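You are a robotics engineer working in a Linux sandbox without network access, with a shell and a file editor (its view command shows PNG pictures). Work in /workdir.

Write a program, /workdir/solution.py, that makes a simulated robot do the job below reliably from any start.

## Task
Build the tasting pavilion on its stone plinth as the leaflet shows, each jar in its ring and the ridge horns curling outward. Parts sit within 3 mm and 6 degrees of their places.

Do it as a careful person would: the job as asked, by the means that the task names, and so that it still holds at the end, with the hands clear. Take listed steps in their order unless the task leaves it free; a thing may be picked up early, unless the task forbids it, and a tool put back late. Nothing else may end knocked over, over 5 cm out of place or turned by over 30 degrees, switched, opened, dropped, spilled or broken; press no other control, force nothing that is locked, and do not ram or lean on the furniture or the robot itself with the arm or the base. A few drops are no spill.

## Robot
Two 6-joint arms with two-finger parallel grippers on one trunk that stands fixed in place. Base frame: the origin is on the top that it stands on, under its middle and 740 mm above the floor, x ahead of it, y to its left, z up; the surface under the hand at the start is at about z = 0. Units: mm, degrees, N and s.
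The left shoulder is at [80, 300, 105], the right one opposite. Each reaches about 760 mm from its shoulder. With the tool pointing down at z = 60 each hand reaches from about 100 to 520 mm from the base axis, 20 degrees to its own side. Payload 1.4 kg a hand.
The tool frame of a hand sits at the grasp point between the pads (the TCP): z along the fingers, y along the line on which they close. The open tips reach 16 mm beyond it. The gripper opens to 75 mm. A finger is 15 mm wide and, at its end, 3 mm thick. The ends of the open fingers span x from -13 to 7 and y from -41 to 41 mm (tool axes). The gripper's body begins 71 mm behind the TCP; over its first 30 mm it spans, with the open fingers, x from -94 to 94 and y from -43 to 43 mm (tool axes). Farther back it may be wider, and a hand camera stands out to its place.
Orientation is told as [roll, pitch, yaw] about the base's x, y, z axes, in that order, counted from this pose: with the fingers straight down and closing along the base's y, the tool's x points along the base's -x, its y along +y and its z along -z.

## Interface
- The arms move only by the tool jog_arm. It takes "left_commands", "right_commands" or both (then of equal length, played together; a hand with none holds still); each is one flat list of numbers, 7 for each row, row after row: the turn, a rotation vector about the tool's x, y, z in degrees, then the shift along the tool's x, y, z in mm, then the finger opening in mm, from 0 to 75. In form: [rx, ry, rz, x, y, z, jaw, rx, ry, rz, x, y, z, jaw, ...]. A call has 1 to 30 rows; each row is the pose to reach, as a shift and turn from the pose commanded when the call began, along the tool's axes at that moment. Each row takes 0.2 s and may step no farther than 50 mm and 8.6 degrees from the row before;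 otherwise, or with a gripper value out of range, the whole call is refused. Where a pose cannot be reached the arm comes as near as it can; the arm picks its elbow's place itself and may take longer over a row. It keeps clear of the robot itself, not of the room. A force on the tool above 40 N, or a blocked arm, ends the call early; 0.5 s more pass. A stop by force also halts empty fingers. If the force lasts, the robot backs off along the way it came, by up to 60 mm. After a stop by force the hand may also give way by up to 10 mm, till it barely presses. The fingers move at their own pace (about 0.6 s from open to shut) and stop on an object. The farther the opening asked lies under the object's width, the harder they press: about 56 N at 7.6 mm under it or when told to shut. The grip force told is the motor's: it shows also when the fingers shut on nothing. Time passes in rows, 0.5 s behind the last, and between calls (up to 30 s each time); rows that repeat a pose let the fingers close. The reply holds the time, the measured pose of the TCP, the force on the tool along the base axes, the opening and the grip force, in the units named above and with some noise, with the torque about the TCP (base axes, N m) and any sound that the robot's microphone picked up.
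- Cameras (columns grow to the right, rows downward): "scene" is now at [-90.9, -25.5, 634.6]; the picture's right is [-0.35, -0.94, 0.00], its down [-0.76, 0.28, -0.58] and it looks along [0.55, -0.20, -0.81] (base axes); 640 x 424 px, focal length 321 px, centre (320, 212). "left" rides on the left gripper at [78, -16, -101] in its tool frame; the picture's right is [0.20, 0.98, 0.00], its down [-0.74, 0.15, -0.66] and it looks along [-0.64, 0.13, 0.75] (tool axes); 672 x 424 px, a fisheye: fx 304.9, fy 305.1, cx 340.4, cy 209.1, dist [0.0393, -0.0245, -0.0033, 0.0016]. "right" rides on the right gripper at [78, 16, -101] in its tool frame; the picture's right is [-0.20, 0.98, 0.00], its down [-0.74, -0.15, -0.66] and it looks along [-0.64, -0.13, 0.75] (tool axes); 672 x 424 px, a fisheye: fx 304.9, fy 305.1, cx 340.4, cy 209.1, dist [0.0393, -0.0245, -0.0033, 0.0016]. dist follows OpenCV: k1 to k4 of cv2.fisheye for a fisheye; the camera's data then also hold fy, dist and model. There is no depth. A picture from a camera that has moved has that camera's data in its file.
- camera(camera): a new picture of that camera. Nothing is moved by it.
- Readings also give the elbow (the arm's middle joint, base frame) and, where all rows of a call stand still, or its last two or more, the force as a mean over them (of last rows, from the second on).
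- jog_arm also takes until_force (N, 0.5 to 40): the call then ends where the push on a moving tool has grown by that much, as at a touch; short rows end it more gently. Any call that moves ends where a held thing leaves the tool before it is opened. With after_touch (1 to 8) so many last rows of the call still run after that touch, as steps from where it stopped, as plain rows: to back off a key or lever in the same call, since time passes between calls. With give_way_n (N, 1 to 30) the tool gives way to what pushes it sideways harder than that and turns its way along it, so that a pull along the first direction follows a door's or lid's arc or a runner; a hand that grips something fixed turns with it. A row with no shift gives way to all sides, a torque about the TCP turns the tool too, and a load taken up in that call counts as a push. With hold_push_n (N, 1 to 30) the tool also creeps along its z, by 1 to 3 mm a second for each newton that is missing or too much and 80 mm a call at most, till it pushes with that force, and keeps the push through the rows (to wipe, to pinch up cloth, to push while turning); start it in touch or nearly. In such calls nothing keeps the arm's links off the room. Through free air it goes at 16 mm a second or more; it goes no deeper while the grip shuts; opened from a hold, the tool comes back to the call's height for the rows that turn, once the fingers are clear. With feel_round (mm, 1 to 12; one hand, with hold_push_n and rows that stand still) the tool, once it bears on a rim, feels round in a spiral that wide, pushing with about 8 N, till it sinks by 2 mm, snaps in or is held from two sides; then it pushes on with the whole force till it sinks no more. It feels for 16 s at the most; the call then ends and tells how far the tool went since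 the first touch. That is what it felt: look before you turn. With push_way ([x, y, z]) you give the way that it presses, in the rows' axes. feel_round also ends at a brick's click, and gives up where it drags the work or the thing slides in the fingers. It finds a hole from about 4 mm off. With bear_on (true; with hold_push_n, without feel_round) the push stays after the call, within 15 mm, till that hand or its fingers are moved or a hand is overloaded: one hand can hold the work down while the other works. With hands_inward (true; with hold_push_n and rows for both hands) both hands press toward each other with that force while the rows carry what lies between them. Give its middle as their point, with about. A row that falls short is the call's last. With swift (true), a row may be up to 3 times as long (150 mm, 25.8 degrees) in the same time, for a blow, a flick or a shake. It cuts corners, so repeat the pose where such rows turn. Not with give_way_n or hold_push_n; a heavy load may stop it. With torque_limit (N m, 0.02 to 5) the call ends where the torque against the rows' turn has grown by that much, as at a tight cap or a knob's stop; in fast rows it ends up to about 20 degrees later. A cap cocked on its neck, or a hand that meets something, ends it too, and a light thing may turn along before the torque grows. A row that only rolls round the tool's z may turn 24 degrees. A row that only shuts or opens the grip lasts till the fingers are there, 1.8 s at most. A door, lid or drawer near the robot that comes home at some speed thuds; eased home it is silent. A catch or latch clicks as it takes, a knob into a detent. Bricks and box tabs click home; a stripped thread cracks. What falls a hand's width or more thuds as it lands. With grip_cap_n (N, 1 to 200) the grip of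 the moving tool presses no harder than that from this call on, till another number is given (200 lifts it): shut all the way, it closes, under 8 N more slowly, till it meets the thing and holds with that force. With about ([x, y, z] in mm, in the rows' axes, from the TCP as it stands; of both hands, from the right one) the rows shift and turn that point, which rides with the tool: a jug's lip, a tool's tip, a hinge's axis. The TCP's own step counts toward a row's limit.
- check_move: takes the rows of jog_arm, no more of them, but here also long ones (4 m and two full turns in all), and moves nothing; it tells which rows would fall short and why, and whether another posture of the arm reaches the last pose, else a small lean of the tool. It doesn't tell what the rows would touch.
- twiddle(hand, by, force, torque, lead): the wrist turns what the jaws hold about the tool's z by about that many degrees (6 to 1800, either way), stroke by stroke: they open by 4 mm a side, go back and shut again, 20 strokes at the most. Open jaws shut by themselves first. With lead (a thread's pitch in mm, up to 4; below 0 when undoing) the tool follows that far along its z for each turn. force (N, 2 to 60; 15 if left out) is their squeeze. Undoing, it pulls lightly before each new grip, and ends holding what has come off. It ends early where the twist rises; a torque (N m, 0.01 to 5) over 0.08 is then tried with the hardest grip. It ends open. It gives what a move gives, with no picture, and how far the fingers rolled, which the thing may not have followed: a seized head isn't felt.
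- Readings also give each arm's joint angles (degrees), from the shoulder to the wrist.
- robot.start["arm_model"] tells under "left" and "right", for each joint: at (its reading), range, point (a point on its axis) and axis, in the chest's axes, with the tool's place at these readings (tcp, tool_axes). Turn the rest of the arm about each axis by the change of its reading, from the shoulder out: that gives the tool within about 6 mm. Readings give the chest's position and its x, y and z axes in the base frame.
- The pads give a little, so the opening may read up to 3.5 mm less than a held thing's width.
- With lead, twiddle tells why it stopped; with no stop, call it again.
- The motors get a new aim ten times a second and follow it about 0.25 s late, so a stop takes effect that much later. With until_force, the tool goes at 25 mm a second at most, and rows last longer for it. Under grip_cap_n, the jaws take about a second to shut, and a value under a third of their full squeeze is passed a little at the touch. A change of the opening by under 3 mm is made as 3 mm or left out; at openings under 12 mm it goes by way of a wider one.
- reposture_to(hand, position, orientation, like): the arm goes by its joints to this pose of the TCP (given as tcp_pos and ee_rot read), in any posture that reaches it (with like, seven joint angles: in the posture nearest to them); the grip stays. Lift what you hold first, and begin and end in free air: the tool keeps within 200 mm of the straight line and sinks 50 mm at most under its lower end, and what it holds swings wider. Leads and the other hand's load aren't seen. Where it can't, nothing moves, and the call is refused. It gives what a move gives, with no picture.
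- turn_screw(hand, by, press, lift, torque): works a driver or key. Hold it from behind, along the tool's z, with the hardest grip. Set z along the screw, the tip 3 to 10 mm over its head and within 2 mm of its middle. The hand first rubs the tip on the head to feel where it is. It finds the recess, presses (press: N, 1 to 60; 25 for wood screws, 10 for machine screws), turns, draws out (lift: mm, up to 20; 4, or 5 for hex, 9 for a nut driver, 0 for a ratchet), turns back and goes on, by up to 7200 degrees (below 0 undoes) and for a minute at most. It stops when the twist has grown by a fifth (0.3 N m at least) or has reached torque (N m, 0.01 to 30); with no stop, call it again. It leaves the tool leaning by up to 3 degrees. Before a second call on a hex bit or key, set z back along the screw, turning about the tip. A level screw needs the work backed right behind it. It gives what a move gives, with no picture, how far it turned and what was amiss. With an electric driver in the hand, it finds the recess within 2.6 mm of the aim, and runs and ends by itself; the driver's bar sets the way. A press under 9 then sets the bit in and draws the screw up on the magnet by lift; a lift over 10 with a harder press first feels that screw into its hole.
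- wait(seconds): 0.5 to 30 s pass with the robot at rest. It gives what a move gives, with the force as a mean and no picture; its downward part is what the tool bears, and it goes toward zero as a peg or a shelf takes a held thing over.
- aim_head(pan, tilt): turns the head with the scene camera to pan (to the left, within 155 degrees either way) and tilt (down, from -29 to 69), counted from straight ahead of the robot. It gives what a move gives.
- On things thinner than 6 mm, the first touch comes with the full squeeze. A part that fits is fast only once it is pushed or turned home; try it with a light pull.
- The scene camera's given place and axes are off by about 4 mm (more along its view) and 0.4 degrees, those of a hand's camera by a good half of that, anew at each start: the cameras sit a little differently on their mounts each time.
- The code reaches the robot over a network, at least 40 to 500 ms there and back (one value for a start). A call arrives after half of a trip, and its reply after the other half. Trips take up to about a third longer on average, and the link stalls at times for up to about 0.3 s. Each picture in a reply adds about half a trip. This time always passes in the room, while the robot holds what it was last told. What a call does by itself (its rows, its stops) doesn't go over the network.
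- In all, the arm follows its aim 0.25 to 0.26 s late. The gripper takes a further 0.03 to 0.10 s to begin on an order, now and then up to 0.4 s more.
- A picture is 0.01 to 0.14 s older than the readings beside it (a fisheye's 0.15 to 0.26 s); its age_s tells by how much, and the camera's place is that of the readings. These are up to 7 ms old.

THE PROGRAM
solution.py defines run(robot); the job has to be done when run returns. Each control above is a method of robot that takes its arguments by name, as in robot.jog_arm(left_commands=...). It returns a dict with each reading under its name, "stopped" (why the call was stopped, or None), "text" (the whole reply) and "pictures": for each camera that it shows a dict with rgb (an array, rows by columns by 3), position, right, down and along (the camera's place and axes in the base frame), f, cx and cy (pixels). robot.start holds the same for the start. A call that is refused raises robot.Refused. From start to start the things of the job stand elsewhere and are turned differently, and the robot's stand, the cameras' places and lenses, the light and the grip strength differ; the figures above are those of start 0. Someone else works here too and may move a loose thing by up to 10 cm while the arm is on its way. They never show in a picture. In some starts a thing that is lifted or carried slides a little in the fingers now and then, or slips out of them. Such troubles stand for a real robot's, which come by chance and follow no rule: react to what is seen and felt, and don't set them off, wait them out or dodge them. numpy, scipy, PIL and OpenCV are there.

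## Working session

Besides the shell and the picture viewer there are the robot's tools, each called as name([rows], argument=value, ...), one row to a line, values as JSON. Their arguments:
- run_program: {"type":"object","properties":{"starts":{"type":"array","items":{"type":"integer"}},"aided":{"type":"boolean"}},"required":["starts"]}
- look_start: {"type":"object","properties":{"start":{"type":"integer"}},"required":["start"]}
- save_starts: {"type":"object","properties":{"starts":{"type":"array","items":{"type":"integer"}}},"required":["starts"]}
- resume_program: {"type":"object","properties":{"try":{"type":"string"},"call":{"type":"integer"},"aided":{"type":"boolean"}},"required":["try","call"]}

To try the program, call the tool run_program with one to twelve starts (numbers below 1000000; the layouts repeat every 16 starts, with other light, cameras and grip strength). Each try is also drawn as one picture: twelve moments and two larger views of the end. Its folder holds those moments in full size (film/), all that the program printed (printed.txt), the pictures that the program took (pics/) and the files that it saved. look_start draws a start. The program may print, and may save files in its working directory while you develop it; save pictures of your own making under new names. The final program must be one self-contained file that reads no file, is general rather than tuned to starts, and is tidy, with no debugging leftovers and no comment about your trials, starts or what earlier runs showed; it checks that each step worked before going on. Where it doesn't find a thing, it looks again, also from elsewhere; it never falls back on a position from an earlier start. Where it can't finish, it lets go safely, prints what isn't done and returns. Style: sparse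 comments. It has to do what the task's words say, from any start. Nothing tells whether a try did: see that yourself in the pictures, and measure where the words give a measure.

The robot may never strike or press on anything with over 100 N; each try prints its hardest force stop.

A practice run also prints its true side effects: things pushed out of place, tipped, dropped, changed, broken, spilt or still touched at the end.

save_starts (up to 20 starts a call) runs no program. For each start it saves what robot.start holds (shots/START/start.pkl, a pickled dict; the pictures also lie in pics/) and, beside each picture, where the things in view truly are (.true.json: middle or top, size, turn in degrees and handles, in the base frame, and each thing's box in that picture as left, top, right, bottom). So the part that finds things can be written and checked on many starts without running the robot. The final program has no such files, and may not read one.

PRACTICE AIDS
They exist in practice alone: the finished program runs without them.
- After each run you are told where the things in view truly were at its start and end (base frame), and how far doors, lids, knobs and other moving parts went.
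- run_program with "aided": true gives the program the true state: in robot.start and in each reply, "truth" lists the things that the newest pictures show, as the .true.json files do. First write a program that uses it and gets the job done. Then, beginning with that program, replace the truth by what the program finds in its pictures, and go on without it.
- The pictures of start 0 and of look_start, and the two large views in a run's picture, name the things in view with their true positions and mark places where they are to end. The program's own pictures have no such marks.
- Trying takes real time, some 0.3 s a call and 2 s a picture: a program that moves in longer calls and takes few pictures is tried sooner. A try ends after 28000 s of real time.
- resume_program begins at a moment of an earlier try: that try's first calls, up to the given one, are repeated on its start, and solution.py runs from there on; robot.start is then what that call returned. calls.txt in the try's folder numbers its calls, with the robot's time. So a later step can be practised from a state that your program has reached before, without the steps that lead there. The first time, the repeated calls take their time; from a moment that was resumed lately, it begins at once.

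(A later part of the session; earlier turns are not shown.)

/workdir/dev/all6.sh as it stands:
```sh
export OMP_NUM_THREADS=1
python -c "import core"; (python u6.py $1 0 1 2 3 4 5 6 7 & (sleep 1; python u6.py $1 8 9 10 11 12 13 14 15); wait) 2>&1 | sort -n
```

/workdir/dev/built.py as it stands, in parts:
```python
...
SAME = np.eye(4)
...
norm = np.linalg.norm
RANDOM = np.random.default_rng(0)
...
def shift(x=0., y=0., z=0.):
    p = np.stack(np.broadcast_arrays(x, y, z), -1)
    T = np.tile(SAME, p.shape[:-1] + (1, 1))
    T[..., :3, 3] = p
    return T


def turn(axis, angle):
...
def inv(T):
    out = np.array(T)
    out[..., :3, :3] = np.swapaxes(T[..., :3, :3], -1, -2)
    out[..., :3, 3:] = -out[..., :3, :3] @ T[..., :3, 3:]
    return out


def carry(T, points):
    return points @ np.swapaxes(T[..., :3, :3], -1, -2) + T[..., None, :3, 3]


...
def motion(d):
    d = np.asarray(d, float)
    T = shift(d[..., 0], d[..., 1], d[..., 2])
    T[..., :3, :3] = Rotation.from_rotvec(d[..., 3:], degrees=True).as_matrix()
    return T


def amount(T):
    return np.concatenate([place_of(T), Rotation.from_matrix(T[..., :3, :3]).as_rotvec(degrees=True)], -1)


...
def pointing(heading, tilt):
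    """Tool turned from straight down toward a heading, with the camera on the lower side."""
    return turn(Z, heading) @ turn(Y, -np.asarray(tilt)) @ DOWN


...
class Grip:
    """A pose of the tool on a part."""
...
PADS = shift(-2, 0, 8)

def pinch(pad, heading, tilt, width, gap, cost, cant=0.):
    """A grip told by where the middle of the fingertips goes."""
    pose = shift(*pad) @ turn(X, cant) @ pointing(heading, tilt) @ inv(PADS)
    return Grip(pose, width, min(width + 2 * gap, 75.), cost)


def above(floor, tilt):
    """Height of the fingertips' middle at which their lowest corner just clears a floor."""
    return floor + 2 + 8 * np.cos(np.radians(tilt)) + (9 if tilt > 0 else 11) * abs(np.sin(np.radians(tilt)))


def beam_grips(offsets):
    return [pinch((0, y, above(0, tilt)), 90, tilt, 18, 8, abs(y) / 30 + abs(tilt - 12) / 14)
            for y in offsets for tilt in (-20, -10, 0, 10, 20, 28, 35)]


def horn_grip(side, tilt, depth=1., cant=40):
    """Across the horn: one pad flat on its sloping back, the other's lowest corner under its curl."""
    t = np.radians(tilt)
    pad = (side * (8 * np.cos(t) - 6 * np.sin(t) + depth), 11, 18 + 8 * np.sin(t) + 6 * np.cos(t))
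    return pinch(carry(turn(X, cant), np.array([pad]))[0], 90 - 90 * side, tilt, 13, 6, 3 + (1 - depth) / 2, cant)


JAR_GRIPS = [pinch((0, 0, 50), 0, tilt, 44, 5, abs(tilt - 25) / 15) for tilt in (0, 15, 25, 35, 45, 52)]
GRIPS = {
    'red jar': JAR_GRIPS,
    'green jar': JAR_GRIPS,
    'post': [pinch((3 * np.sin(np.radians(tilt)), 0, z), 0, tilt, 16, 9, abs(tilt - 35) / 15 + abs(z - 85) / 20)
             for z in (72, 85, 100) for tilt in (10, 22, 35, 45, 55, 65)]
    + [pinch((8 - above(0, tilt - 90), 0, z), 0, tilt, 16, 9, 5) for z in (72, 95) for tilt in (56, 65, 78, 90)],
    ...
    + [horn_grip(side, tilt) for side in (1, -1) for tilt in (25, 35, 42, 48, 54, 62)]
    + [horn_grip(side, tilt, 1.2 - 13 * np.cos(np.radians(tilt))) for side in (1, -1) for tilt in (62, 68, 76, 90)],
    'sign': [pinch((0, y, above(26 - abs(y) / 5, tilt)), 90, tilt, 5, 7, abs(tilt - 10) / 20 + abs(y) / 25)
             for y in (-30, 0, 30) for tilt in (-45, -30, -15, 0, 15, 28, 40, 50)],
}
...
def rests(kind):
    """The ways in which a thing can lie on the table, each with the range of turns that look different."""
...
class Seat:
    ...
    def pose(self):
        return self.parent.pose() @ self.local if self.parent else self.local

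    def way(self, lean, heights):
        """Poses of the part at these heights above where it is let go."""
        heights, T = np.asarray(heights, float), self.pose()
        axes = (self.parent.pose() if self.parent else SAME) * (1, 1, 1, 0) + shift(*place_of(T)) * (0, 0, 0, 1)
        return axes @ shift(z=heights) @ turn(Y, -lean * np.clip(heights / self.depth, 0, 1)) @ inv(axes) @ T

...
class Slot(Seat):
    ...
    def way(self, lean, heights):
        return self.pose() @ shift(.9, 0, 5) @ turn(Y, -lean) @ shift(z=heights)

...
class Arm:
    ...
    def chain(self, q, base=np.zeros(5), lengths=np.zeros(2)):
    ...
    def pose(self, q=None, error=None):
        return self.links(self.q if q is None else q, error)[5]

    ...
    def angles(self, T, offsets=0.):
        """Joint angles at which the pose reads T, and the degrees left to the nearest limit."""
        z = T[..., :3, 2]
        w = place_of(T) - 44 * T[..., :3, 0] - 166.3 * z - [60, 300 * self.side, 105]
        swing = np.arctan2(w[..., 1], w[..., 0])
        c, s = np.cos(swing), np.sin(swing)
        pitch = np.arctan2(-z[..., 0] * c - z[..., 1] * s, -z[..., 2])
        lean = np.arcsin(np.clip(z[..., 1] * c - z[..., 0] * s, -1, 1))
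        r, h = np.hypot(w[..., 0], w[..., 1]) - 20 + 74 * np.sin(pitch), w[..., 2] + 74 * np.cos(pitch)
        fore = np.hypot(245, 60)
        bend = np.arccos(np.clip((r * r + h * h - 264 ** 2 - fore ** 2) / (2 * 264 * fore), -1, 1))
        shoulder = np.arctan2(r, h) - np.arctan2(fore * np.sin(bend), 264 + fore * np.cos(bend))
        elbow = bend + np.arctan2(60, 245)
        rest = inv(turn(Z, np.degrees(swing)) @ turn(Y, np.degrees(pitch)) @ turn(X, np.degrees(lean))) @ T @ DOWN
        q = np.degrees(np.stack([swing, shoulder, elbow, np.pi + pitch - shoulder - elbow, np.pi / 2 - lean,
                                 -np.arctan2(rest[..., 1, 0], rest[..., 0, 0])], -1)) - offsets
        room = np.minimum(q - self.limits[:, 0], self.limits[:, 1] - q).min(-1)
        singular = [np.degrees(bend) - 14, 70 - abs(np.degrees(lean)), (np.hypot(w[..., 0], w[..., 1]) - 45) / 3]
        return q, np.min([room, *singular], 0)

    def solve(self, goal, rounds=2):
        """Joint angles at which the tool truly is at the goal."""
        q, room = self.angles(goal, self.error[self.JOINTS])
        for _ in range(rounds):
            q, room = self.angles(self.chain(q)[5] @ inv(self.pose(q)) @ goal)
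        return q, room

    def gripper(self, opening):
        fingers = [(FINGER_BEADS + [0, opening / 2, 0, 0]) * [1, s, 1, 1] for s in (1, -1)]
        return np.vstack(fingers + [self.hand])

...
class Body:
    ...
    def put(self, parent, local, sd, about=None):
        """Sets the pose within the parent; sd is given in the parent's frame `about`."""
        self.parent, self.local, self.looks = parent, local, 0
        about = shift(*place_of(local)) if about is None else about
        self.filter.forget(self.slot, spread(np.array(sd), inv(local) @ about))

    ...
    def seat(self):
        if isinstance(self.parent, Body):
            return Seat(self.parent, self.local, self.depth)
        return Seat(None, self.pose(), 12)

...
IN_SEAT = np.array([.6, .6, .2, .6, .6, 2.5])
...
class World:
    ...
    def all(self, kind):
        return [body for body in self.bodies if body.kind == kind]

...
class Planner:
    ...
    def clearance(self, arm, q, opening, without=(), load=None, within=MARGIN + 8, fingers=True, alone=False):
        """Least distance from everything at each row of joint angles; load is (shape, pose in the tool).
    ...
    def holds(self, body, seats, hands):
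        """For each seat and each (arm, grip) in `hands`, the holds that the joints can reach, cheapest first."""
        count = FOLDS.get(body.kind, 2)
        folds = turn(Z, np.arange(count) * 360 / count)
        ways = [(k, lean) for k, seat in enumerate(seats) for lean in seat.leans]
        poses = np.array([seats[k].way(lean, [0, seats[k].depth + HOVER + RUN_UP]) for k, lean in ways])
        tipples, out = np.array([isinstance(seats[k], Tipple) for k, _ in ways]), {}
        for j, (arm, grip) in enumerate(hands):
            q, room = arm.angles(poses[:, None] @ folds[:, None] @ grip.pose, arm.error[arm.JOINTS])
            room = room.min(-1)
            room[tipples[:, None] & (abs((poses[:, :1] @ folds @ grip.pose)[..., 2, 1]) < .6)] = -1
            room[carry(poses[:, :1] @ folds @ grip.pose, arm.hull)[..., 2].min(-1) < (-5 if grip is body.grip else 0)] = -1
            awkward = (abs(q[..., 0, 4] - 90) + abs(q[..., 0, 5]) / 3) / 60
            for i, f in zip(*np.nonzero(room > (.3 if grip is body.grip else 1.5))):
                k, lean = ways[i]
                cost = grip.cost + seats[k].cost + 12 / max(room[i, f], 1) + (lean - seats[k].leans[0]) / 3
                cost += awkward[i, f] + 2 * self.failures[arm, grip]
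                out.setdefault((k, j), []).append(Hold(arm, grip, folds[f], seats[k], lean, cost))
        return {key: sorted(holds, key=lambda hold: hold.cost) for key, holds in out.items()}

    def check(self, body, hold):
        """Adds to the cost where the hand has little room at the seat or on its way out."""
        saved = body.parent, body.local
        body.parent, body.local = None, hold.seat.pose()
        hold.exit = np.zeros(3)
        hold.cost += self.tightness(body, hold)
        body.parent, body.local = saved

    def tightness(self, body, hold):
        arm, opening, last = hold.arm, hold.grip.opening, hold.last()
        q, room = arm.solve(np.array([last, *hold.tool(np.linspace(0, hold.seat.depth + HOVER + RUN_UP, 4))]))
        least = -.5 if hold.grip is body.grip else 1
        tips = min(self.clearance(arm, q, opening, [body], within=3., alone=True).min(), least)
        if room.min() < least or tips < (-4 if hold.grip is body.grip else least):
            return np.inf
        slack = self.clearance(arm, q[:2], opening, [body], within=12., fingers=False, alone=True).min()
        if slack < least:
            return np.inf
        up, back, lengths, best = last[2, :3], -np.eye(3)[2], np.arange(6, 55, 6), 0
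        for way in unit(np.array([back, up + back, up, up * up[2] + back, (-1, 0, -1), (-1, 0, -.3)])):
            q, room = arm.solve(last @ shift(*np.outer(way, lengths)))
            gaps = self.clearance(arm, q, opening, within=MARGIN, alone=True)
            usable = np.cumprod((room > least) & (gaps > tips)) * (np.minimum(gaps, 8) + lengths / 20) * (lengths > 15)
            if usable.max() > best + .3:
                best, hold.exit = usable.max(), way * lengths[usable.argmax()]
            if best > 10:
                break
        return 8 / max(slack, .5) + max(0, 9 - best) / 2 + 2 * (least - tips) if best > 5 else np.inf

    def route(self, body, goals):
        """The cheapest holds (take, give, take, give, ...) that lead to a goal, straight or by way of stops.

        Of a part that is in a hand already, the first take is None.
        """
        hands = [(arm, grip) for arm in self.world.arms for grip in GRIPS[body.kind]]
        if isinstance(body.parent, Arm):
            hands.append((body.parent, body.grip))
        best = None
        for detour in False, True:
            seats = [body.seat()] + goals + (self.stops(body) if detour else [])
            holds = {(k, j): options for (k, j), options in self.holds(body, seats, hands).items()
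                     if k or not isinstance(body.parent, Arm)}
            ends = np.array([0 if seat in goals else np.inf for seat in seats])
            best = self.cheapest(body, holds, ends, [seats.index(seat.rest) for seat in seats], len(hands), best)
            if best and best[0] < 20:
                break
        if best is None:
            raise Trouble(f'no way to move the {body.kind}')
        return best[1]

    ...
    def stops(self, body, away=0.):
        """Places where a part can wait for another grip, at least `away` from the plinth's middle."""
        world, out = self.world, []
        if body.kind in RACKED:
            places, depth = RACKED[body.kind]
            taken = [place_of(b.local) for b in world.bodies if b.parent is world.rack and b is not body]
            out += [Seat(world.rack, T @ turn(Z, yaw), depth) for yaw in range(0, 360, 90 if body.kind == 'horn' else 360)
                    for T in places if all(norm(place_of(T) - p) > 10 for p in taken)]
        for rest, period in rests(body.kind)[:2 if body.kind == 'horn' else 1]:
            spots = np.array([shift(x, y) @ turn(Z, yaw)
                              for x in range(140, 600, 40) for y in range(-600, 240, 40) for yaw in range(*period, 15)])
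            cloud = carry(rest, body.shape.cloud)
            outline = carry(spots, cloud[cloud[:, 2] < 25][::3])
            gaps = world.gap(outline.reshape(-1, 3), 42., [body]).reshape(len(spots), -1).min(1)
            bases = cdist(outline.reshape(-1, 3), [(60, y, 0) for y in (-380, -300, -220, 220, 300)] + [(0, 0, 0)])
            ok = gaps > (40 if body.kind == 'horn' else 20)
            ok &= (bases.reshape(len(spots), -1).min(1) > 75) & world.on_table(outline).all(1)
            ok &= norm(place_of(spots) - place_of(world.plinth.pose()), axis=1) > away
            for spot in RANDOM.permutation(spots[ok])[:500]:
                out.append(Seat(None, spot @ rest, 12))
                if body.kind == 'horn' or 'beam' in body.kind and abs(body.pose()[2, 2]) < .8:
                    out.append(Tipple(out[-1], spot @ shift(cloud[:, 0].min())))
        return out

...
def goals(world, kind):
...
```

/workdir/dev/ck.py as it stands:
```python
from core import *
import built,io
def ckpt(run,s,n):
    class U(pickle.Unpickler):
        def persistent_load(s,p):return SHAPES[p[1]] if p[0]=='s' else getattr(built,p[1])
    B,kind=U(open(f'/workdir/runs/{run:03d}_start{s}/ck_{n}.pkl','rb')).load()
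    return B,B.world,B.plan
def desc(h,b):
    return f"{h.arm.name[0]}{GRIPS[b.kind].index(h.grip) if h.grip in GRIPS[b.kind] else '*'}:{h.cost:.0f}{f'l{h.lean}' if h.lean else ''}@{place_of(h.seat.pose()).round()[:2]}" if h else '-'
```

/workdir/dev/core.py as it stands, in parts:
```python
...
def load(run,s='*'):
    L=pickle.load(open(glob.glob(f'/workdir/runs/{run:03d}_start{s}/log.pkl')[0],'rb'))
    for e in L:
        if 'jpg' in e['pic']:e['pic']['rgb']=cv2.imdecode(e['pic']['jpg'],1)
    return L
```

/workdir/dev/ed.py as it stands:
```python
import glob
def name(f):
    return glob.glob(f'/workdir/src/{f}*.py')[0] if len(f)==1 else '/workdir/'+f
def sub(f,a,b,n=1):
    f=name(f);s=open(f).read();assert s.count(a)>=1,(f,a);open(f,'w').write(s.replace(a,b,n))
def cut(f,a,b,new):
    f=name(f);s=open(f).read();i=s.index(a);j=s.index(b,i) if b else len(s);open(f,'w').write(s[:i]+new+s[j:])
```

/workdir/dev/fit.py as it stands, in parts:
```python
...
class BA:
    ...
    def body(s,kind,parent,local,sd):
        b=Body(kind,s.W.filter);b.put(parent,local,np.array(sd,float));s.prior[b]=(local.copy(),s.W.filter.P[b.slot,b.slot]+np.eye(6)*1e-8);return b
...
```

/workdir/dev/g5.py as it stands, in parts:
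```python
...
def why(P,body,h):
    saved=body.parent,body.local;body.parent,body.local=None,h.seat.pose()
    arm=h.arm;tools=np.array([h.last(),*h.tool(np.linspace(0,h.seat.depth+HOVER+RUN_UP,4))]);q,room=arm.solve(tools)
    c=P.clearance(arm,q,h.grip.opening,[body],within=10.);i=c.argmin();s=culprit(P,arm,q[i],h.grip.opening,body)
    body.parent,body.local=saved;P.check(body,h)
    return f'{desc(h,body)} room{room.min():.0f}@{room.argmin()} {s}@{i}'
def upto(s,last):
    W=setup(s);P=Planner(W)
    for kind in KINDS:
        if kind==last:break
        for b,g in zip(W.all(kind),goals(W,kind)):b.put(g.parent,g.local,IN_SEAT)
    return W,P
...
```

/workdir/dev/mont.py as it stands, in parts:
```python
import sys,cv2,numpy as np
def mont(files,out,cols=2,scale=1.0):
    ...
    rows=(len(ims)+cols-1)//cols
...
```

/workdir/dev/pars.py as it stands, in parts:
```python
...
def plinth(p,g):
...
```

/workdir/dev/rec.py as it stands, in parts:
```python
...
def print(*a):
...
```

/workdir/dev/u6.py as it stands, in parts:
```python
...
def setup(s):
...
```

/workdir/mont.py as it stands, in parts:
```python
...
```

```bash
cd /workdir; sed -n 140,215p runs/016_start20/story.txt | cut -c1-150 | sed 's/  */ /g'
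```

```text
 look 74 n195 right rack(381,0.67,0.99,0.3) post(111,0.58,0.94,1.9)
 off h0.0: side 0.66 up -0.12
 off h0.0: side 0.66 up -0.12
 release [ 0.66 -0.12] [0.4, 0.0, 3.3]
 look 75 n198 right post(142,0.68,0.98,1.2)
 put post [ 0.53 0.03 0.01 -0.05 -0.14 0.6 ]
 look 76 n199 scene 
 route r2:1@[260. -71.] r2:1@[ 368. -320.]
 look 77 n200 right rack(369,0.69,1.00,0.5) post(142,0.68,0.98,0.5)
 look 78 n202 right rack(379,0.67,1.00,2.3) post(144,0.69,0.98,1.4)
 look 79 n204 right rack(401,0.66,0.99,1.3) post(142,0.66,0.97,2.0)
 off h0.0: side 17.28 up -0.70
 off h0.0: side 18.57 up 28.70
 look 80 n211 right post(102,0.59,0.95,2.9)
 took post 15.0 in hand [-0.52 -0.23 -1.01 1.25 -0.57 1.02]
 route - r*:0@[ 368. -320.]
 look 81 n213 right plin(88,0.78,1.00,1.9) post(102,0.66,0.90,1.5)
 look 82 n215 right plin(159,0.74,0.98,1.4) post(102,0.63,0.77,2.4)
 look 83 n217 scene plin(349,0.77,0.89,0.4) post(18,0.75,0.80,0.3)
 look 84 n218 right plin(151,0.74,1.00,1.3) post(101,0.62,0.71,2.0)
 look 85 n221 left plin(473,0.63,0.97,3.3) post(62,0.66,0.88,2.7)
 off h26.0: side 3.28 up 28.59
 off h26.0: side 1.77 up 23.92
 off h26.0: side 0.39 up 26.01
 off h15.0: side 0.88 up 18.21
 off h0.0: side 4.29 up 17.48
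 off h0.0: side 22.05 up 11.92
 look 86 n230 right plin(160,0.68,1.00,1.4) post(64,0.56,0.67,3.3)
 off h0.0: side 22.84 up 12.17
 off h0.0: side 22.84 up 12.17
 off h0.0: side 22.22 up 12.88
the arm fell short; trying again
 route - r*:2@[ 368. -320.]
 look 87 n233 right plin(168,0.68,0.79,2.1) post(76,0.52,0.71,1.9)
 look 88 n235 right plin(152,0.71,0.75,2.2) post(77,0.53,0.76,1.3)
 look 89 n237 scene plin(350,0.77,0.88,0.4) post(18,0.70,0.89,1.4)
 off h0.0: side 16.22 up 30.02
the post slid in the fingers; trying again
 route - r*:4@[ 368. -320.]
 look 90 n238 right plin(131,0.70,0.92,0.6) post(77,0.64,0.73,3.9)
the post slid in the fingers; trying again
 route - r*:6@[ 368. -320.]
 look 91 n239 right plin(135,0.72,0.83,0.4) post(76,0.65,0.76,1.2)
 look 92 n241 right plin(117,0.75,1.00,1.2) post(75,0.66,0.61,1.3)
 look 93 n243 scene plin(342,0.77,0.89,0.4) post(9,0.68,0.89,0.7)
 look 94 n244 right plin(111,0.75,1.00,1.5) post(74,0.66,0.61,2.5)
 look 95 n247 left plin(308,0.64,0.94,1.9) post(80,0.69,0.70,1.6)
 off h26.0: side 2.50 up 28.64
 off h26.0: side 1.31 up 26.46
 off h26.0: side 0.82 up 27.14
 off h26.0: side 0.24 up 26.41
 off h15.0: side 0.84 up 20.14
 off h0.0: side 0.84 up 20.14
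 off h0.0: side 1.65 up 26.10
 off h0.0: side 0.91 up 39.92
the post did not go in; trying again
 route - r*:9@[260. -71.]
 look 96 n257 right rack(97,0.66,1.00,2.3) post(74,0.64,0.72,0.7)
 look 97 n259 right rack(250,0.66,0.99,1.3) post(101,0.64,0.74,1.4)
 look 98 n261 scene rack(273,0.74,0.95,0.1) post(20,0.73,0.89,1.1)
 look 99 n262 right rack(262,0.68,0.99,1.8) post(101,0.65,0.75,1.4)
 look 100 n265 left rack(628,0.66,0.96,2.1) post(96,0.65,0.91,2.0)
 off h24.0: side 1.79 up 27.01
 off h24.0: side 0.84 up 22.87
 off h24.0: side 0.67 up 24.21
 off h24.0: side 1.08 up 24.64
 off h24.0: side 0.80 up 24.45
 off h24.0: side 0.89 up 23.05
 off h13.0: side 0.59 up 16.86
 off h0.0: side 0.59 up 16.86
 off h0.0: side 0.19 up 25.43
 off h0.0: side 0.58 up 37.27
the post did not go in; trying again
 route - r*:11@[260. -71.]
 look 101 n277 right rack(256,0.67,0.99,0.6) post(103,0.66,0.75,1.7)
 look 102 n279 right rack(263,0.67,0.98,2.4) post(103,0.61,0.74,0.8)
```

```bash
cd /workdir/dev; cat > k5.py <<'E'
from core import *
for f in sorted(glob.glob('/workdir/runs/0[1-9]?_start*/log.pkl')):
    if not any(a in f for a in sys.argv[1:]): continue
    L=pickle.load(open(f,'rb'));prev={};out=[];n=0
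    for i,e in enumerate(L):
        st=e.get('post',e['pre']);now={k:(b[0],b[3],st['jaw'][b[2]=='left']) for k,b in enumerate(st['bodies']) if b[2] in('left','right')}
        for k,(kind,T,jaw) in now.items():
            n+=k not in prev
            if k in prev and e['cam']!='scene':
                d=amount(inv(PADS)@T@inv(prev[k][1])@PADS)
                if norm(d[:3])>2 or norm(d[3:])>4 or abs(jaw-prev[k][2])>1: out.append(f"L{i}{e['cam'][0]} {kind} {d.round().astype(int)} j{jaw-prev[k][2]:.1f}".replace('  ',' '))
        prev=now
    print(f.split('/')[3],n,'; '.join(out)[:600])
E
python k5.py 015_ 016_
```

```text
015_start1 15 L53r post [ -1  0  2  0 -10 -1] j0.0; L99l post [-2 0 2 -1 3 -1] j0.0; L100r post [ 3 0 -3 0 0 1] j0.0; L105l post [-3 0 2 -1 1 -1] j0.0
015_start11 0 
015_start15 7 L52r post [2 0 2 0 4 0] j0.0; L58r post [ 0 0 -2 0 -5 0] j0.0; L76r post [ 2 0 -3 0 8 0] j0.0; L78r post [-1 0 1 0 -6 0] j0.0; L83l post [-1 0 -4 -1 -4 -1] j0.0; L88l post [-1 0 3 0 0 0] j0.0
015_start2 24 
015_start3 0 
015_start4 27 L52r post [ 1 0 -2 1 -3 1] j0.0; L62r post [ 1 0 -2 0 -1 0] j0.0; L66l post [-2 0 4 0 3 -1] j0.0
016_start1 18 L40l green jar [ 1 0 -2 0 2 0] j0.0; L41r green jar [0 0 2 0 2 0] j0.0; L45l green jar [ 0 0 -3 0 0 0] j0.0; L46r green jar [0 0 3 0 0 0] j0.0; L78l post [-1 0 2 0 2 0] j0.0; L79r post [ 2 0 -2 0 -1 0] j0.0; L83l post [-3 0 2 0 2 -1] j0.0; L101r post [ 1 0 -2 0 -3 0] j0.0; L105l post [-1 0 3 0 2 0] j0.0; L173r long beam [ 1 1 -3 1 2 0] j0.0; L177r long beam [ 0 0 -5 0 2 0] j0.0; L181r long beam [ 0 0 -2 1 1 0] j0.0
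016_start15 11 L36r green jar [ 1 0 5 0 -1 0] j0.0
016_start18 23 L68l post [-1 0 -1 0 -4 0] j0.0; L221r steep roof [2 0 4 0 1 0] j0.0; L276l horn [ 1 -1 1 5 5 0] j0.0; L277r horn [-1 1 -1 -5 -4 0] j0.0; L350l horn [ 0 0 1 3 4 -2] j0.0; L355l horn [ 0 -1 2 8 2 0] j0.0; L356r horn [ 0 1 -2 -7 1 1] j0.0
016_start19 17 L73r post [ 1 0 -2 0 3 0] j0.0; L231l horn [ 1 0 -1 -3 3 -1] j0.0
016_start20 22 L53l post [ 4 0 -1 1 1 1] j0.0; L85l post [2 0 0 1 1 1] j0.0; L90r post [-3 0 -3 -1 2 1] j0.0; L122l post [-1 0 2 0 2 -1] j0.0; L136r post [ 2 0 -1 0 -1 0] j0.0; L140l post [-2 0 1 0 1 0] j0.0; L150l post [ 1 0 6 -1 3 -1] j0.0; L168r post [ 1 0 -6 1 -2 1] j0.0; L173l post [ 1 0 8 -1 2 -1] j0.0; L196l post [ 1 0 3 -1 1 -1] j0.0; L307l steep roof [ 4 0 -5 0 0 0] j0.0; L308r steep roof [-3 0 5 0 0 0] j0.0; L326l horn [ 0 0 4 2 -7 -1] j0.0; L330r horn [-3 0 -3 -1 8 1] j0.0; L335l horn [-4 0 1 1 -4 0] j0.0; L340l horn [ 5 0 -7 -2 -1 3] j0.0; L382l horn [ 2 0 0 -5 -3 -3] j0.0; L383r horn [-1 0 -1 4 
016_start27 24 L27l red jar [ 1 0 -2 0 1 0] j0.0; L40l green jar [ 2 0 -1 0 0 0] j0.0; L55r post [ 2 0 0 0 -6 0] j-0.2; L60l post [-1 0 2 0 3 0] j0.0; L62r post [2 0 1 0 7 0] j-0.2; L70l post [5 0 3 0 9 0] j0.0; L75l post [-5 0 -1 -1 0 -1] j0.0; L80l post [-3 0 -5 0 0 -1] j0.0; L126r post [ 1 0 2 0 -3 0] j0.0; L272l horn [ 1 -1 -2 4 -5 1] j0.0; L277l horn [ 0 0 1 -3 2 -2] j0.0; L307r horn [ 1 1 1 -2 5 1] j0.0; L308l horn [-1 -1 0 3 -3 -1] j0.0; L352r horn [ 1 0 0 -3 3 1] j0.0; L370r horn [4 0 7 1 5 2] j0.0; L371l horn [-3 0 -8 -1 -6 -3] j0.0; L376r horn [ 4 0 6 -3 4 4] j0.0; L377l horn [-3 0 -6 2 -3 -3] j-0.
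```

```bash
cd /workdir/dev; cat > e5.py <<'E'
from ed import *
sub('b','''def horn_grip(side, tilt, depth=1., cant=40):''','''def horn_grip(side, tilt, depth=1., cant=35):''')
sub('b','''+ depth), 11, 18 + 8 * np.sin(t)''','''+ depth), 10.3, 19 + 8 * np.sin(t)''')
sub('b','''90 - 90 * side, tilt, 13, 6, 3''','''90 - 90 * side, tilt, 12, 6.5, 3''')
sub('c','''singular = [np.degrees(bend) - 14, 70''','''singular = [(513.5 - np.hypot(r, h)) / 2, 70''')
E
python e5.py; cat > k6.py <<'E'
from ck import *
import g5
g5.desc=desc
B,W,P=ckpt(16,18,637);b=W.all('horn')[0]
for b in W.all('horn'):
  L=b.local
  for k in range(4):
    b.local=L@turn(Z,90)@motion(RANDOM.normal(0,1,6)*[.5,.5,.1,1,1,1.5])
    H=P.holds(b,[b.seat()],[(W.arms[0],g) for g in GRIPS['horn'][9:14]])
    print('; '.join(g5.why(P,b,h) for hs in H.values() for h in hs[:1])[:900])
  b.local=L
E
python k6.py
```

```text
r9:inf@[223. -14.] room21@4 -24.4(neck-wideroof)@1; r10:inf@[223. -14.] room17@4 -37.8(neck-wideroof)@1; r11:inf@[223. -14.] room13@4 -41.9(neck-wideroof)@2; r12:inf@[223. -14.] room10@4 -41.2(neck-wideroof)@4; r13:inf@[223. -14.] room7@4 -45.5(wrist-wideroof)@2
r9:inf@[224. -13.] room21@4 -24.8(neck-wideroof)@1; r10:inf@[224. -13.] room16@4 -37.9(neck-wideroof)@1; r11:inf@[224. -13.] room13@4 -41.3(neck-wideroof)@2; r12:inf@[224. -13.] room10@4 -41.0(wrist-wideroof)@0; r13:inf@[224. -13.] room7@4 -45.6(neck-wideroof)@3
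r9:inf@[224. -12.] room21@4 -23.5(neck-wideroof)@1; r10:inf@[224. -12.] room17@4 -37.2(neck-wideroof)@1; r11:inf@[224. -12.] room13@4 -42.2(neck-wideroof)@2; r12:inf@[224. -12.] room10@4 -41.2(neck-wideroof)@4; r13:inf@[224. -12.] room7@4 -46.0(neck-wideroof)@3
r9:inf@[224. -13.] room20@0 -23.9(neck-wideroof)@1; r10:inf@[224. -13.] room16@4 -37.6(neck-wideroof)@1; r11:inf@[224. -13.] room12@4 -40.8(hand-wideroof)@2; r12:inf@[224. -13.] room9@4 -41.7(neck-wideroof)@4; r13:inf@[224. -13.] room5@4 -45.5(hand-wideroof)@3
r9:inf@[222.  42.] room22@4 0.8(hand-longbeam)@4; r10:6@[222.  42.] room20@4 2.8(handF-rack)@0; r11:inf@[222.  42.] room18@4 -11.4(hand-wideroof)@3; r12:inf@[222.  42.] room16@4 -27.0(hand-wideroof)@3; r13:inf@[222.  42.] room15@4 -36.3(neck-wideroof)@4
r9:inf@[222.  43.] room22@4 -3.2(hand-post)@0; r10:inf@[222.  43.] room18@4 1.9(handF-rack)@1; r11:inf@[222.  43.] room16@4 -6.9(neck-wideroof)@4; r12:inf@[222.  43.] room13@4 -22.8(hand-wideroof)@3; r13:inf@[222.  43.] room11@4 -35.0(neck-wideroof)@4
r9:inf@[222.  43.] room24@4 0.8(hand-longbeam)@4; r10:6@[222.  43.] room21@4 2.0(handF-rack)@1; r11:inf@[222.  43.] room19@4 -10.8(hand-wideroof)@3; r12:inf@[222.  43.] room17@4 -26.4(hand-wideroof)@2; r13:inf@[222.  43.] room16@4 -38.2(neck-wideroof)@4
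r9:inf@[223.  42.] room21@4 -1.8(hand-post)@4; r10:inf@[223.  42.] room18@4 3.4(handF-rack)@0; r11:inf@[223.  42.] room16@4 -11.5(hand-wideroof)@3; r12:inf@[223.  42.] room14@4 -27.2(hand-wideroof)@3; r13:inf@[223.  42.] room13@4 -34.5(neck-wideroof)@4
```

```bash
cd /workdir/dev; cat > e6.py <<'E'
from ed import *
# parts
cut('b','def beam_grips','def horn_grip','''def beam_grips(offsets):
    """Across the beam's width, or across its height for one that has fallen on its side."""
    on_side = shift(z=6) @ turn(Y, 90) @ shift(z=-9)
    return [pinch((0, y, above(0, tilt)), 90, tilt, 18, 8, abs(y) / 30 + abs(tilt - 12) / 14)
            for y in offsets for tilt in (-20, -10, 0, 10, 20, 28, 35)
            ] + [pinch((0, 0, above(7, tilt)), 90, tilt, 12, 8, 5, on_side) for tilt in (0, 20)]


''')
cut('b','def pinch','def above','''def pinch(pad, heading, tilt, width, gap, cost, frame=SAME):
    """A grip told by where the middle of the fingertips goes, in a frame on the part."""
    return Grip(frame @ shift(*pad) @ pointing(heading, tilt) @ inv(PADS), width, min(width + 2 * gap, 75.), cost)


''')
cut('b','def horn_grip','JAR_GRIPS =','''def horn_grip(side, tilt, depth=1., swap=1):
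    """Across the horn: one pad flat on its sloping back, the other's lowest corner under its curl."""
    cos, sin = np.cos(np.radians(tilt)), np.sin(np.radians(tilt))
    pad = (side * (8 * cos - 6 * sin + depth), 10.3, 19 + 8 * sin + 6 * cos)
    return pinch(pad, 90 - 90 * side * swap, tilt * swap, 12, 6.5, 4 - swap + (1 - depth) / 2, turn(X, 35))


''')
sub('b','''for tilt in (62, 68, 76, 90)],
''','''for tilt in (62, 68, 76, 90)]
    + [horn_grip(side, 90, 1.2, swap=-1) for side in (1, -1)],
''')
# planner
sub('f','''            awkward = (abs(q[..., 0, 4] - 90) + abs(q[..., 0, 5]) / 3) / 60
''','''            awkward = abs(q[..., 0, 4] - 90) / 60 + (q[..., 0, 5] / 90) ** 2
''')
cut('f','        least = -.5 if hold.grip','        up, back, lengths','''        least = -.5 if hold.grip is body.grip else 1
        tips = self.clearance(arm, q, opening, [body], within=2., alone=True).min()
        if room.min() < least or tips < (-4 if hold.grip is body.grip else least):
            return np.inf
        slack = self.clearance(arm, q, opening, [body], within=15., fingers=False, alone=True).min()
        if slack < least:
            return np.inf
''')
sub('f','(gaps > tips))','(gaps > min(tips, least)))')
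sub('f','''        return 8 / max(slack, .5) + max(0, 9 - best) / 2 + 2 * (least - tips) if best > 5 else np.inf''',
'''        return 20 / max(slack, .5) + 8 / (best - 4.4) + 3 * (2 - tips) - 2.5 if best > 5 else np.inf''')
sub('f',"outline.reshape(-1, 3), 42., [body])","outline.reshape(-1, 3), 62., [body])")
sub('f',"gaps > (40 if body.kind == 'horn' else 20)","gaps > (60 if body.kind == 'horn' else 20)")
sub('f','''    def route(self, body, goals):''','''    def can_take(self, body):
        holds = self.holds(body, [body.seat()], [(arm, grip) for arm in self.world.arms for grip in GRIPS[body.kind]])
        for hold in sorted(itertools.chain(*holds.values()), key=lambda hold: hold.cost):
            self.check(body, hold)
            if hold.cost < 12:
                return True
        return False

    def route(self, body, goals):''')
E
python e6.py; bash all6.sh all
```

```text
0 2 red jar: r2:-1 r2:-1; green jar: r2:0 r2:0; post: r8:0 r8:-0; post: r8:-0 r8:-0; post: r8:-0 r8:0; post: r8:-0 r8:-0; long beam: r24:0 r24:7l6; long beam: r46:4 r46:7l6; short beam: r18:0 r18:1; short beam: r19:2 r19:1; wide roof: r4:-0 r4:1; steep roof: r2:-0 r2:0; horn: r12:7/0 r12:4/0; horn: r1:-0/0 r1:0/-90 r16:3/-90 r16:5/180; sign: r12:-0 r12:5l23
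1 3 red jar: r3:0 r3:0; green jar: r4:2 r4:1; post: r8:-0 r8:-1; post: r8:0 r8:-0; post: r14:1 r14:1; post: r8:0 r8:-0; long beam: r24:-0 r24:5l6; long beam: r24:1 r24:6l6; short beam: r13:3 r13:2; short beam: l18:1 l18:-0 r18:0 r18:1; wide roof: r4:1 r4:0; steep roof: r1:-1 r1:1; horn: l6:0/0 l6:6@344,23l45 r23:4@344,23 r23:3/0; horn: l5:-1/0 l5:5@355,72l45 r27:6@355,72 r27:4/180; sign: r12:0 r12:3l23
2 3 red jar: r3:0 r3:0; green jar: r2:-1 r2:-0; post: r8:-0 r8:-1; post: r8:-0 r8:-0; post: r8:-0 r8:0; post: l8:-0 l8:-0; long beam: r24:1 r24:4l6; long beam: r26:2 r26:4l2; short beam: r18:0 r18:0; short beam: l17:-0 l17:-0 r18:0 r18:1; wide roof: r4:0 r4:1; steep roof: r3:1 r3:1; horn: l6:0/0 l6:2/90 r5:0/90 r5:5@203,-484l45 r23:3@203,-484 r23:3/0; horn: l5:-0/0 l5:0/90 l15:4/90 l15:8/180l6; sign: r12:0 r12:2l23
3 3 red jar: r2:-1 r2:-0; green jar: r2:-1 r2:0; post: r8:-0 r8:-0; post: r8:0 r8:-0; post: r7:1 r7:1; post: r8:-0 r8:0; long beam: r32:4 r32:9l6; long beam: r46:3 r46:10l6; short beam: r18:1 r18:1; short beam: r18:1 r18:1; wide roof: r4:1 r4:1; steep roof: r2:-0 r2:0; horn: l6:0/0 l6:9@348,-55l45 r22:6@348,-55 r22:8/0; horn: l5:-1/0 l5:5@355,72l45 r27:6@355,72 r27:6/180; sign: l7:5 l7:6l23
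4 2 red jar: r4:1 r4:1; green jar: r2:0 r2:-0; post: r8:0 r8:-1; post: r8:-0 r8:-0; post: r14:1 r14:1; post: r8:-0 r8:-0; long beam: l24:-0 l24:-0 r24:-0 r24:5l6; long beam: r24:0 r24:6l6; short beam: r19:2 r19:1; short beam: l18:2 l18:0 r18:0 r18:1; wide roof: r1:1 r1:1; steep roof: r1:2 r1:1; horn: r11:5/0 r11:3/0; horn: r1:-0/0 r1:0/-90 r17:4/-90 r17:5/180; sign: r12:-0 r12:3l23
5 4 red jar: r2:-0 r2:-1; green jar: r3:1 r3:0; post: r8:-1 r8:-1; post: r8:-1 r8:-0; post: r8:-1 r8:0; post: l8:1 l8:-0; long beam: r25:0 r25:4l6; long beam: l13:4 l13:4; short beam: r18:1 r18:0; short beam: l20:4 l20:2 r18:0 r18:1; wide roof: r4:0 r4:1; steep roof: r7:1 r7:0 r2:0 r2:1; horn: r1:-1/0 r1:1/90 r12:4/90 r12:3/0; horn: r1:-1/0 r1:1/90 l15:4/90 l15:8/180l6; sign: r12:1 r12:2l23
6 3 red jar: r1:1 r1:0; green jar: r2:-0 r2:-0; post: r8:-0 r8:-1; post: r8:-0 r8:-0; post: r8:0 r8:0; post: r8:1 r8:0; long beam: r26:1 r26:5l4; long beam: r27:3 r27:5l2; short beam: r17:1 r17:1; short beam: r6:6 r6:3; wide roof: r4:0 r4:1; steep roof: r2:-0 r2:1; horn: l6:0/0 l6:2/-90 r1:-0/-90 r1:5@155,-472l45 r23:4@155,-472 r23:3/0; horn: l5:-1/0 l5:1/90 l15:4/90 l15:8/180l6; sign: r12:0 r12:2l23
7 1 red jar: r3:1 r3:0; green jar: r2:-1 r2:0; post: r8:0 r8:-0; post: r8:0 r8:-0; post: r8:-0 r8:0; post: r8:0 r8:-0; long beam: r24:0 r24:7l6; long beam: r46:3 r46:7l6; short beam: r18:1 r18:1; short beam: r13:5 r13:2; wide roof: r4:-0 r4:1; steep roof: r1:0 r1:0; horn: r11:4/0 r11:4/0; horn: r1:-0/0 r1:0/-90 r17:4/-90 r17:4/180; sign: r12:0 r12:5l23
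8 4 red jar: r2:-0 r2:-1; green jar: r2:-1 r2:-0; post: r8:-1 r8:-1; post: r8:-1 r8:-0; post: r8:-1 r8:0; post: l8:-1 l8:-0; long beam: l24:-0 l24:-0 r24:-0 r24:4l6; long beam: r25:1 r25:4l4; short beam: r18:1 r18:0; short beam: l17:2 l17:-0 r18:0 r18:1; wide roof: r4:-0 r4:1; steep roof: r9:1 r9:2 r2:1 r2:1; horn: r1:-1/0 r1:5@193,-428l45 r23:4@193,-428 r23:3/0; horn: r1:-1/0 r1:1/-90 r18:5/-90 r18:6/180; sign: r12:3 r12:2l23
9 3 red jar: r2:-1 r2:-1; green jar: r2:-1 r2:-0; post: r8:-1 r8:-1; post: r8:-1 r8:-0; post: r7:1 r7:1; post: l8:-0 l8:-0; long beam: r25:0 r25:4l4; long beam: r32:1 r32:4; short beam: r19:2 r19:1; short beam: r20:4 r20:2; wide roof: r5:1 r5:1; steep roof: r2:2 r2:2; horn: l5:-0/0 l5:4@283,-4l45 r23:4@283,-4 r23:8/0; horn: l5:-0/0 l5:-0/90 l15:4/90 l15:6/180l3; sign: l13:2 l13:4l23
10 2 red jar: r2:-1 r2:-1; green jar: r4:1 r4:1; post: r8:-0 r8:-0; post: r8:-0 r8:-0; post: r9:1 r9:1; post: l8:-0 l8:-0; long beam: r20:4 r20:5l2; long beam: l27:2 l27:2; short beam: r6:5 r6:3; short beam: l20:2 l20:4; wide roof: r4:0 r4:1; steep roof: r7:2 r7:0 r2:0 r2:1; horn: r12:7/0 r12:3/0; horn: l5:-0/0 l5:-0/90 l15:5/90 l15:4/180; sign: l12:1 l12:2l23
11 4 red jar: r2:-1 r2:-0; green jar: r2:-0 r2:0; post: r8:-0 r8:-1; post: r8:-0 r8:-0; post: r13:2 r13:3; post: l8:0 l8:-0; long beam: r24:1 r24:5l6; long beam: r39:2 r39:6l4; short beam: r19:2 r19:1; short beam: r18:1 r18:1; wide roof: r4:-0 r4:1; steep roof: r7:1 r7:0 r3:2 r3:1; horn: l5:-0/0 l5:0/90 r5:0/90 r5:5@163,-524l45 r21:6@163,-524 r21:7/0; horn: FAIL; sign: l14:2 l14:4l23
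12 4 red jar: r2:-1 r2:-1; green jar: r2:-1 r2:-0; post: r8:-0 r8:-1; post: r8:-0 r8:-0; post: r8:-0 r8:0; post: l8:-0 l8:-0; long beam: l24:-0 l24:-0 r24:-0 r24:4l6; long beam: r25:2 r25:4l4; short beam: l17:1 l17:-0 r18:1 r18:0; short beam: l20:6 l20:1 r18:1 r18:1; wide roof: r4:1 r4:1; steep roof: r3:2 r3:1; horn: r1:-1/0 r1:5@155,-432l45 r23:4@155,-432 r23:3/0; horn: r1:-1/0 r1:1/-90 r18:5/-90 r18:6/180; sign: r12:0 r12:2l23
13 2 red jar: r2:-1 r2:-1; green jar: r3:0 r3:1; post: r8:0 r8:-0; post: r8:-0 r8:-0; post: r8:-0 r8:0; post: r8:-0 r8:-0; long beam: r24:-0 r24:7l6; long beam: r38:2 r38:8l6; short beam: l17:-0 l17:-0 r18:0 r18:1; short beam: r18:1 r18:1; wide roof: r4:-0 r4:1; steep roof: r3:2 r3:0; horn: r12:6/0 r12:4/0; horn: r1:-0/0 r1:0/-90 r16:3/-90 r16:5/180; sign: r12:-0 r12:5l23
14 4 red jar: r2:-1 r2:-1; green jar: r2:-1 r2:-0; post: r8:-0 r8:-1; post: r8:-0 r8:-0; post: l9:1 l9:1; post: l8:-0 l8:-0; long beam: r24:5 r24:4l6; long beam: l20:3 l20:3; short beam: r18:0 r18:1; short beam: r13:4 r13:3; wide roof: r5:-0 r5:1; steep roof: r2:1 r2:2; horn: l5:-0/0 l5:0/90 r5:0/90 r5:5@245,-488l45 r23:3@245,-488 r23:8/0 (2s); horn: l5:-0/0 l5:0/90 l15:4/90 l15:6/180l3; sign: l13:1 l13:4l23
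15 2 red jar: r2:-1 r2:-1; green jar: r2:-0 r2:-0; post: r8:-0 r8:-1; post: r8:-0 r8:-0; post: r8:2 r8:0; post: l8:-1 l8:-0; long beam: r24:-0 r24:4l6; long beam: l20:5 l20:5l4; short beam: r18:2 r18:0; short beam: r19:3 r19:1; wide roof: r4:-0 r4:1; steep roof: r2:14 r2:1; horn: r10:4/0 r10:3/0; horn: r1:-0/0 r1:1/-90 r18:4/-90 r18:6/180; sign: l12:1 l12:4l23
```

```bash
cd /workdir/dev; cat > k7.py <<'E'
from g5 import *
for s in map(int,sys.argv[1:]):
    W,P=upto(s,'horn');print(s,amount(W.plinth.pose())[[0,1,5]])
    for b,g in zip(W.all('horn'),goals(W,'horn')):
        H=P.holds(b,[g],[(a,g) for a in W.arms for g in GRIPS['horn']])
        out=[]
        for hs in H.values():
            ws=[(why(P,b,h),h) for h in hs];w,h=min(ws,key=lambda x:x[1].cost);out.append(w.replace('room','').replace('/180','').replace('/0',''))
        print('  ','; '.join(out))
        b.put(g.parent,g.local,IN_SEAT)
E
python k7.py 11 9 3 0; python - <<'E'
from u6 import *
print([tuple(amount(setup(s).plinth.pose())[[0,1,5]].round().astype(int).tolist()) for s in range(16)])
E
```

```text
11 [ 257. -250.    0.]
   r9:12l6 2@4 4.7(handF-steeproof)@0; r10:6 6@4 4.7(handF-steeproof)@0; r11:5 13@4 4.7(handF-steeproof)@0; r12:4 20@4 4.7(handF-steeproof)@0; r13:5 15@0 4.7(handF-steeproof)@0; r20:8 13@0 4.7(handF-steeproof)@0; r21:8 9@2 4.8(handF-steeproof)@0; r22:10 3@3 4.8(handF-steeproof)@0
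   r19:7 4@2 4.7(handF-steeproof)@0; l18:10l6 4@0 4.7(handF-steeproof)@0; l19:8l6 7@0 4.7(handF-steeproof)@0; l24:11l6 7@0 4.7(handF-steeproof)@0; l25:11l3 4@3 4.8(handF-steeproof)@0
9 [ 257. -200.    0.]
   r8:10l6 3@4 4.8(handF-steeproof)@0; r9:5 9@4 4.7(handF-steeproof)@0; r10:4 17@4 4.7(handF-steeproof)@0; r11:4 22@3 4.7(handF-steeproof)@0; r12:4 17@3 4.7(handF-steeproof)@0; r13:5 10@0 4.7(handF-steeproof)@0; r20:8 8@2 4.7(handF-steeproof)@0; r21:8 4@3 4.8(handF-steeproof)@0; r23:9 3@2 4.9(handF-steeproof)@0
   l15:7l3 6@4 4.7(handF-steeproof)@0; l16:6 7@4 4.7(handF-steeproof)@0; l17:6 10@4 4.7(handF-steeproof)@0; l18:5 14@4 4.7(handF-steeproof)@0; l19:6 15@0 4.7(handF-steeproof)@0; l24:9 14@4 4.7(handF-steeproof)@0; l25:9 7@0 4.8(handF-steeproof)@0
3 [ 257. -300.    0.]
   r11:11l6 2@4 4.7(handF-steeproof)@0; r12:6 7@4 4.7(handF-steeproof)@0; r13:5 10@0 4.7(handF-steeproof)@0; r20:9 8@2 4.7(handF-steeproof)@0; r21:9 6@4 4.8(handF-steeproof)@0; r22:9 4@0 4.8(handF-steeproof)@0; r23:inf 6@0 -1.9(fore-mast)@0
   r17:11l6 2@4 4.7(handF-steeproof)@0; r18:6 7@4 4.7(handF-steeproof)@0; r19:5 10@0 4.7(handF-steeproof)@0; r24:9 8@4 4.7(handF-steeproof)@0; r25:9 6@2 4.8(handF-steeproof)@0; r26:9 4@3 4.8(handF-steeproof)@0; r27:7 6@2 4.9(handF-steeproof)@0
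0 [ 307. -300.    0.]
   r9:infl6 2@4 4.7(handF-steeproof)@0; r10:6 6@4 4.7(handF-steeproof)@0; r11:5 15@4 4.7(handF-steeproof)@0; r12:5 21@4 4.7(handF-steeproof)@0; r13:5 20@2 4.7(handF-steeproof)@0; r20:8 19@4 4.7(handF-steeproof)@0; r21:7 20@0 4.8(handF-steeproof)@0; r22:6 23@0 4.8(handF-steeproof)@0; r23:5 17@0 4.9(handF-steeproof)@0
   r15:infl6 2@4 4.7(handF-steeproof)@0; r16:6 6@4 4.7(handF-steeproof)@0; r17:5 15@4 4.7(handF-steeproof)@0; r18:5 21@0 4.7(handF-steeproof)@0; r19:5 20@0 4.7(handF-steeproof)@0; r24:8 19@3 4.7(handF-steeproof)@0; r25:7 20@2 4.8(handF-steeproof)@0; r26:6 23@4 4.8(handF-steeproof)@0; r27:4 17@0 4.9(handF-steeproof)@0
[(307, -300, 0), (307, -250, 0), (307, -200, 0), (257, -300, 0), (307, -250, 0), (307, -200, 0), (307, -200, 0), (307, -300, 0), (307, -200, 0), (257, -200, 0), (307, -150, 0), (257, -250, 0), (307, -200, 0), (307, -300, 0), (257, -200, 0), (307, -200, 0)]
```

```bash
cd /workdir/dev; cat > k8.py <<'E'
from g5 import *
W,P=upto(11,'horn');G=goals(W,'horn');W.all('horn')[0].put(G[0].parent,G[0].local,IN_SEAT);b=W.all('horn')[1]
for a in W.arms:
  for i in (17,18,19,24,25,26,27):
    q,r=a.solve(G[1].way(0,[0,24])@GRIPS['horn'][i].pose);print(a.name[0],i,q[0].round(),r.round())
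st=P.stops(b);print(len(st))
H=P.holds(b,st,[(W.arms[1],GRIPS['horn'][24])]);hs=sorted([h[0] for h in H.values()],key=lambda h:h.cost);print(len(hs),[why(P,b,h) for h in hs[:4]])
t=time.time()
try:print([desc(h,b) for h in P.route(b,[G[1]])])
except Trouble as e:print(e)
print(time.time()-t)
E
python k8.py
```

```text
r 17 [ 57. -13.  90.  93. 146.  36.] [ -5. -11.]
r 18 [ 60. -18.  96.  87. 150.  33.] [ 1. -5.]
r 19 [ 64. -25. 105.  78. 156.  28.] [4. 4.]
r 24 [ 65. -24. 104.  82. 156.  32.] [4. 1.]
r 25 [ 68. -30. 111.  73. 160.  26.] [-0. -0.]
r 26 [ 71. -40. 122.  55. 164.  10.] [-4. -4.]
r 27 [ 74. -59. 146.   3. 164. -35.] [-4. -4.]
l 17 [-76.  39.  31.  65.  51. -75.] [ 1. -7.]
l 18 [-78.  37.  37.  60.  44. -76.] [ 4. -4.]
l 19 [-81.  36.  43.  55.  34. -76.] [ 7. -1.]
l 24 [-81.  36.  43.  56.  34. -77.] [ 7. -1.]
l 25 [-83.  36.  46.  52.  27. -77.] [7. 1.]
l 26 [-85.  36.  49.  45.  18. -75.] [-2. -2.]
l 27 [-86.  35.  72. -16.   4. -35.] [-16. -16.]
2008
4 ['l24:inf/90 room11@2 -13.7(hand-sign)@0', 'l24:inf/180 room9@0 -37.7(hand-mast)@2', 'l24:inf/180 room9@0 -32.4(hand-mast)@2', 'l24:inf/90 room5@0 -9.8(hand-sign)@2']
no way to move the horn
0.9692513942718506
```

```bash
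cd /workdir/dev; cat > k9.py <<'E'
from g5 import *
W,P=upto(11,'horn');a=W.arms[1]
for i in range(20,30):
    g=GRIPS['horn'][i]
    print(i,[ (carry(r@g.pose,a.hull)[:,2].min().round(1), carry(r@g.pose,a.gripper(g.opening)[:,:3])[:,2].min().round(1)) for r,_ in rests('horn')[:2]])
E
python k9.py
```

```text
20 [(np.float64(1.9), np.float64(1.9)), (np.float64(-150.1), np.float64(-155.6))]
21 [(np.float64(1.9), np.float64(1.9)), (np.float64(-145.2), np.float64(-152.0))]
22 [(np.float64(1.8), np.float64(1.8)), (np.float64(-136.2), np.float64(-160.5))]
23 [(np.float64(1.8), np.float64(1.8)), (np.float64(-113.8), np.float64(-174.8))]
24 [(np.float64(-150.1), np.float64(-155.6)), (np.float64(1.9), np.float64(1.9))]
25 [(np.float64(-145.2), np.float64(-152.0)), (np.float64(1.9), np.float64(1.9))]
26 [(np.float64(-136.2), np.float64(-160.5)), (np.float64(1.8), np.float64(1.8))]
27 [(np.float64(-113.8), np.float64(-174.8)), (np.float64(1.8), np.float64(1.8))]
28 [(np.float64(1.8), np.float64(1.8)), (np.float64(-113.8), np.float64(-174.8))]
29 [(np.float64(-113.8), np.float64(-174.8)), (np.float64(1.8), np.float64(1.8))]
```

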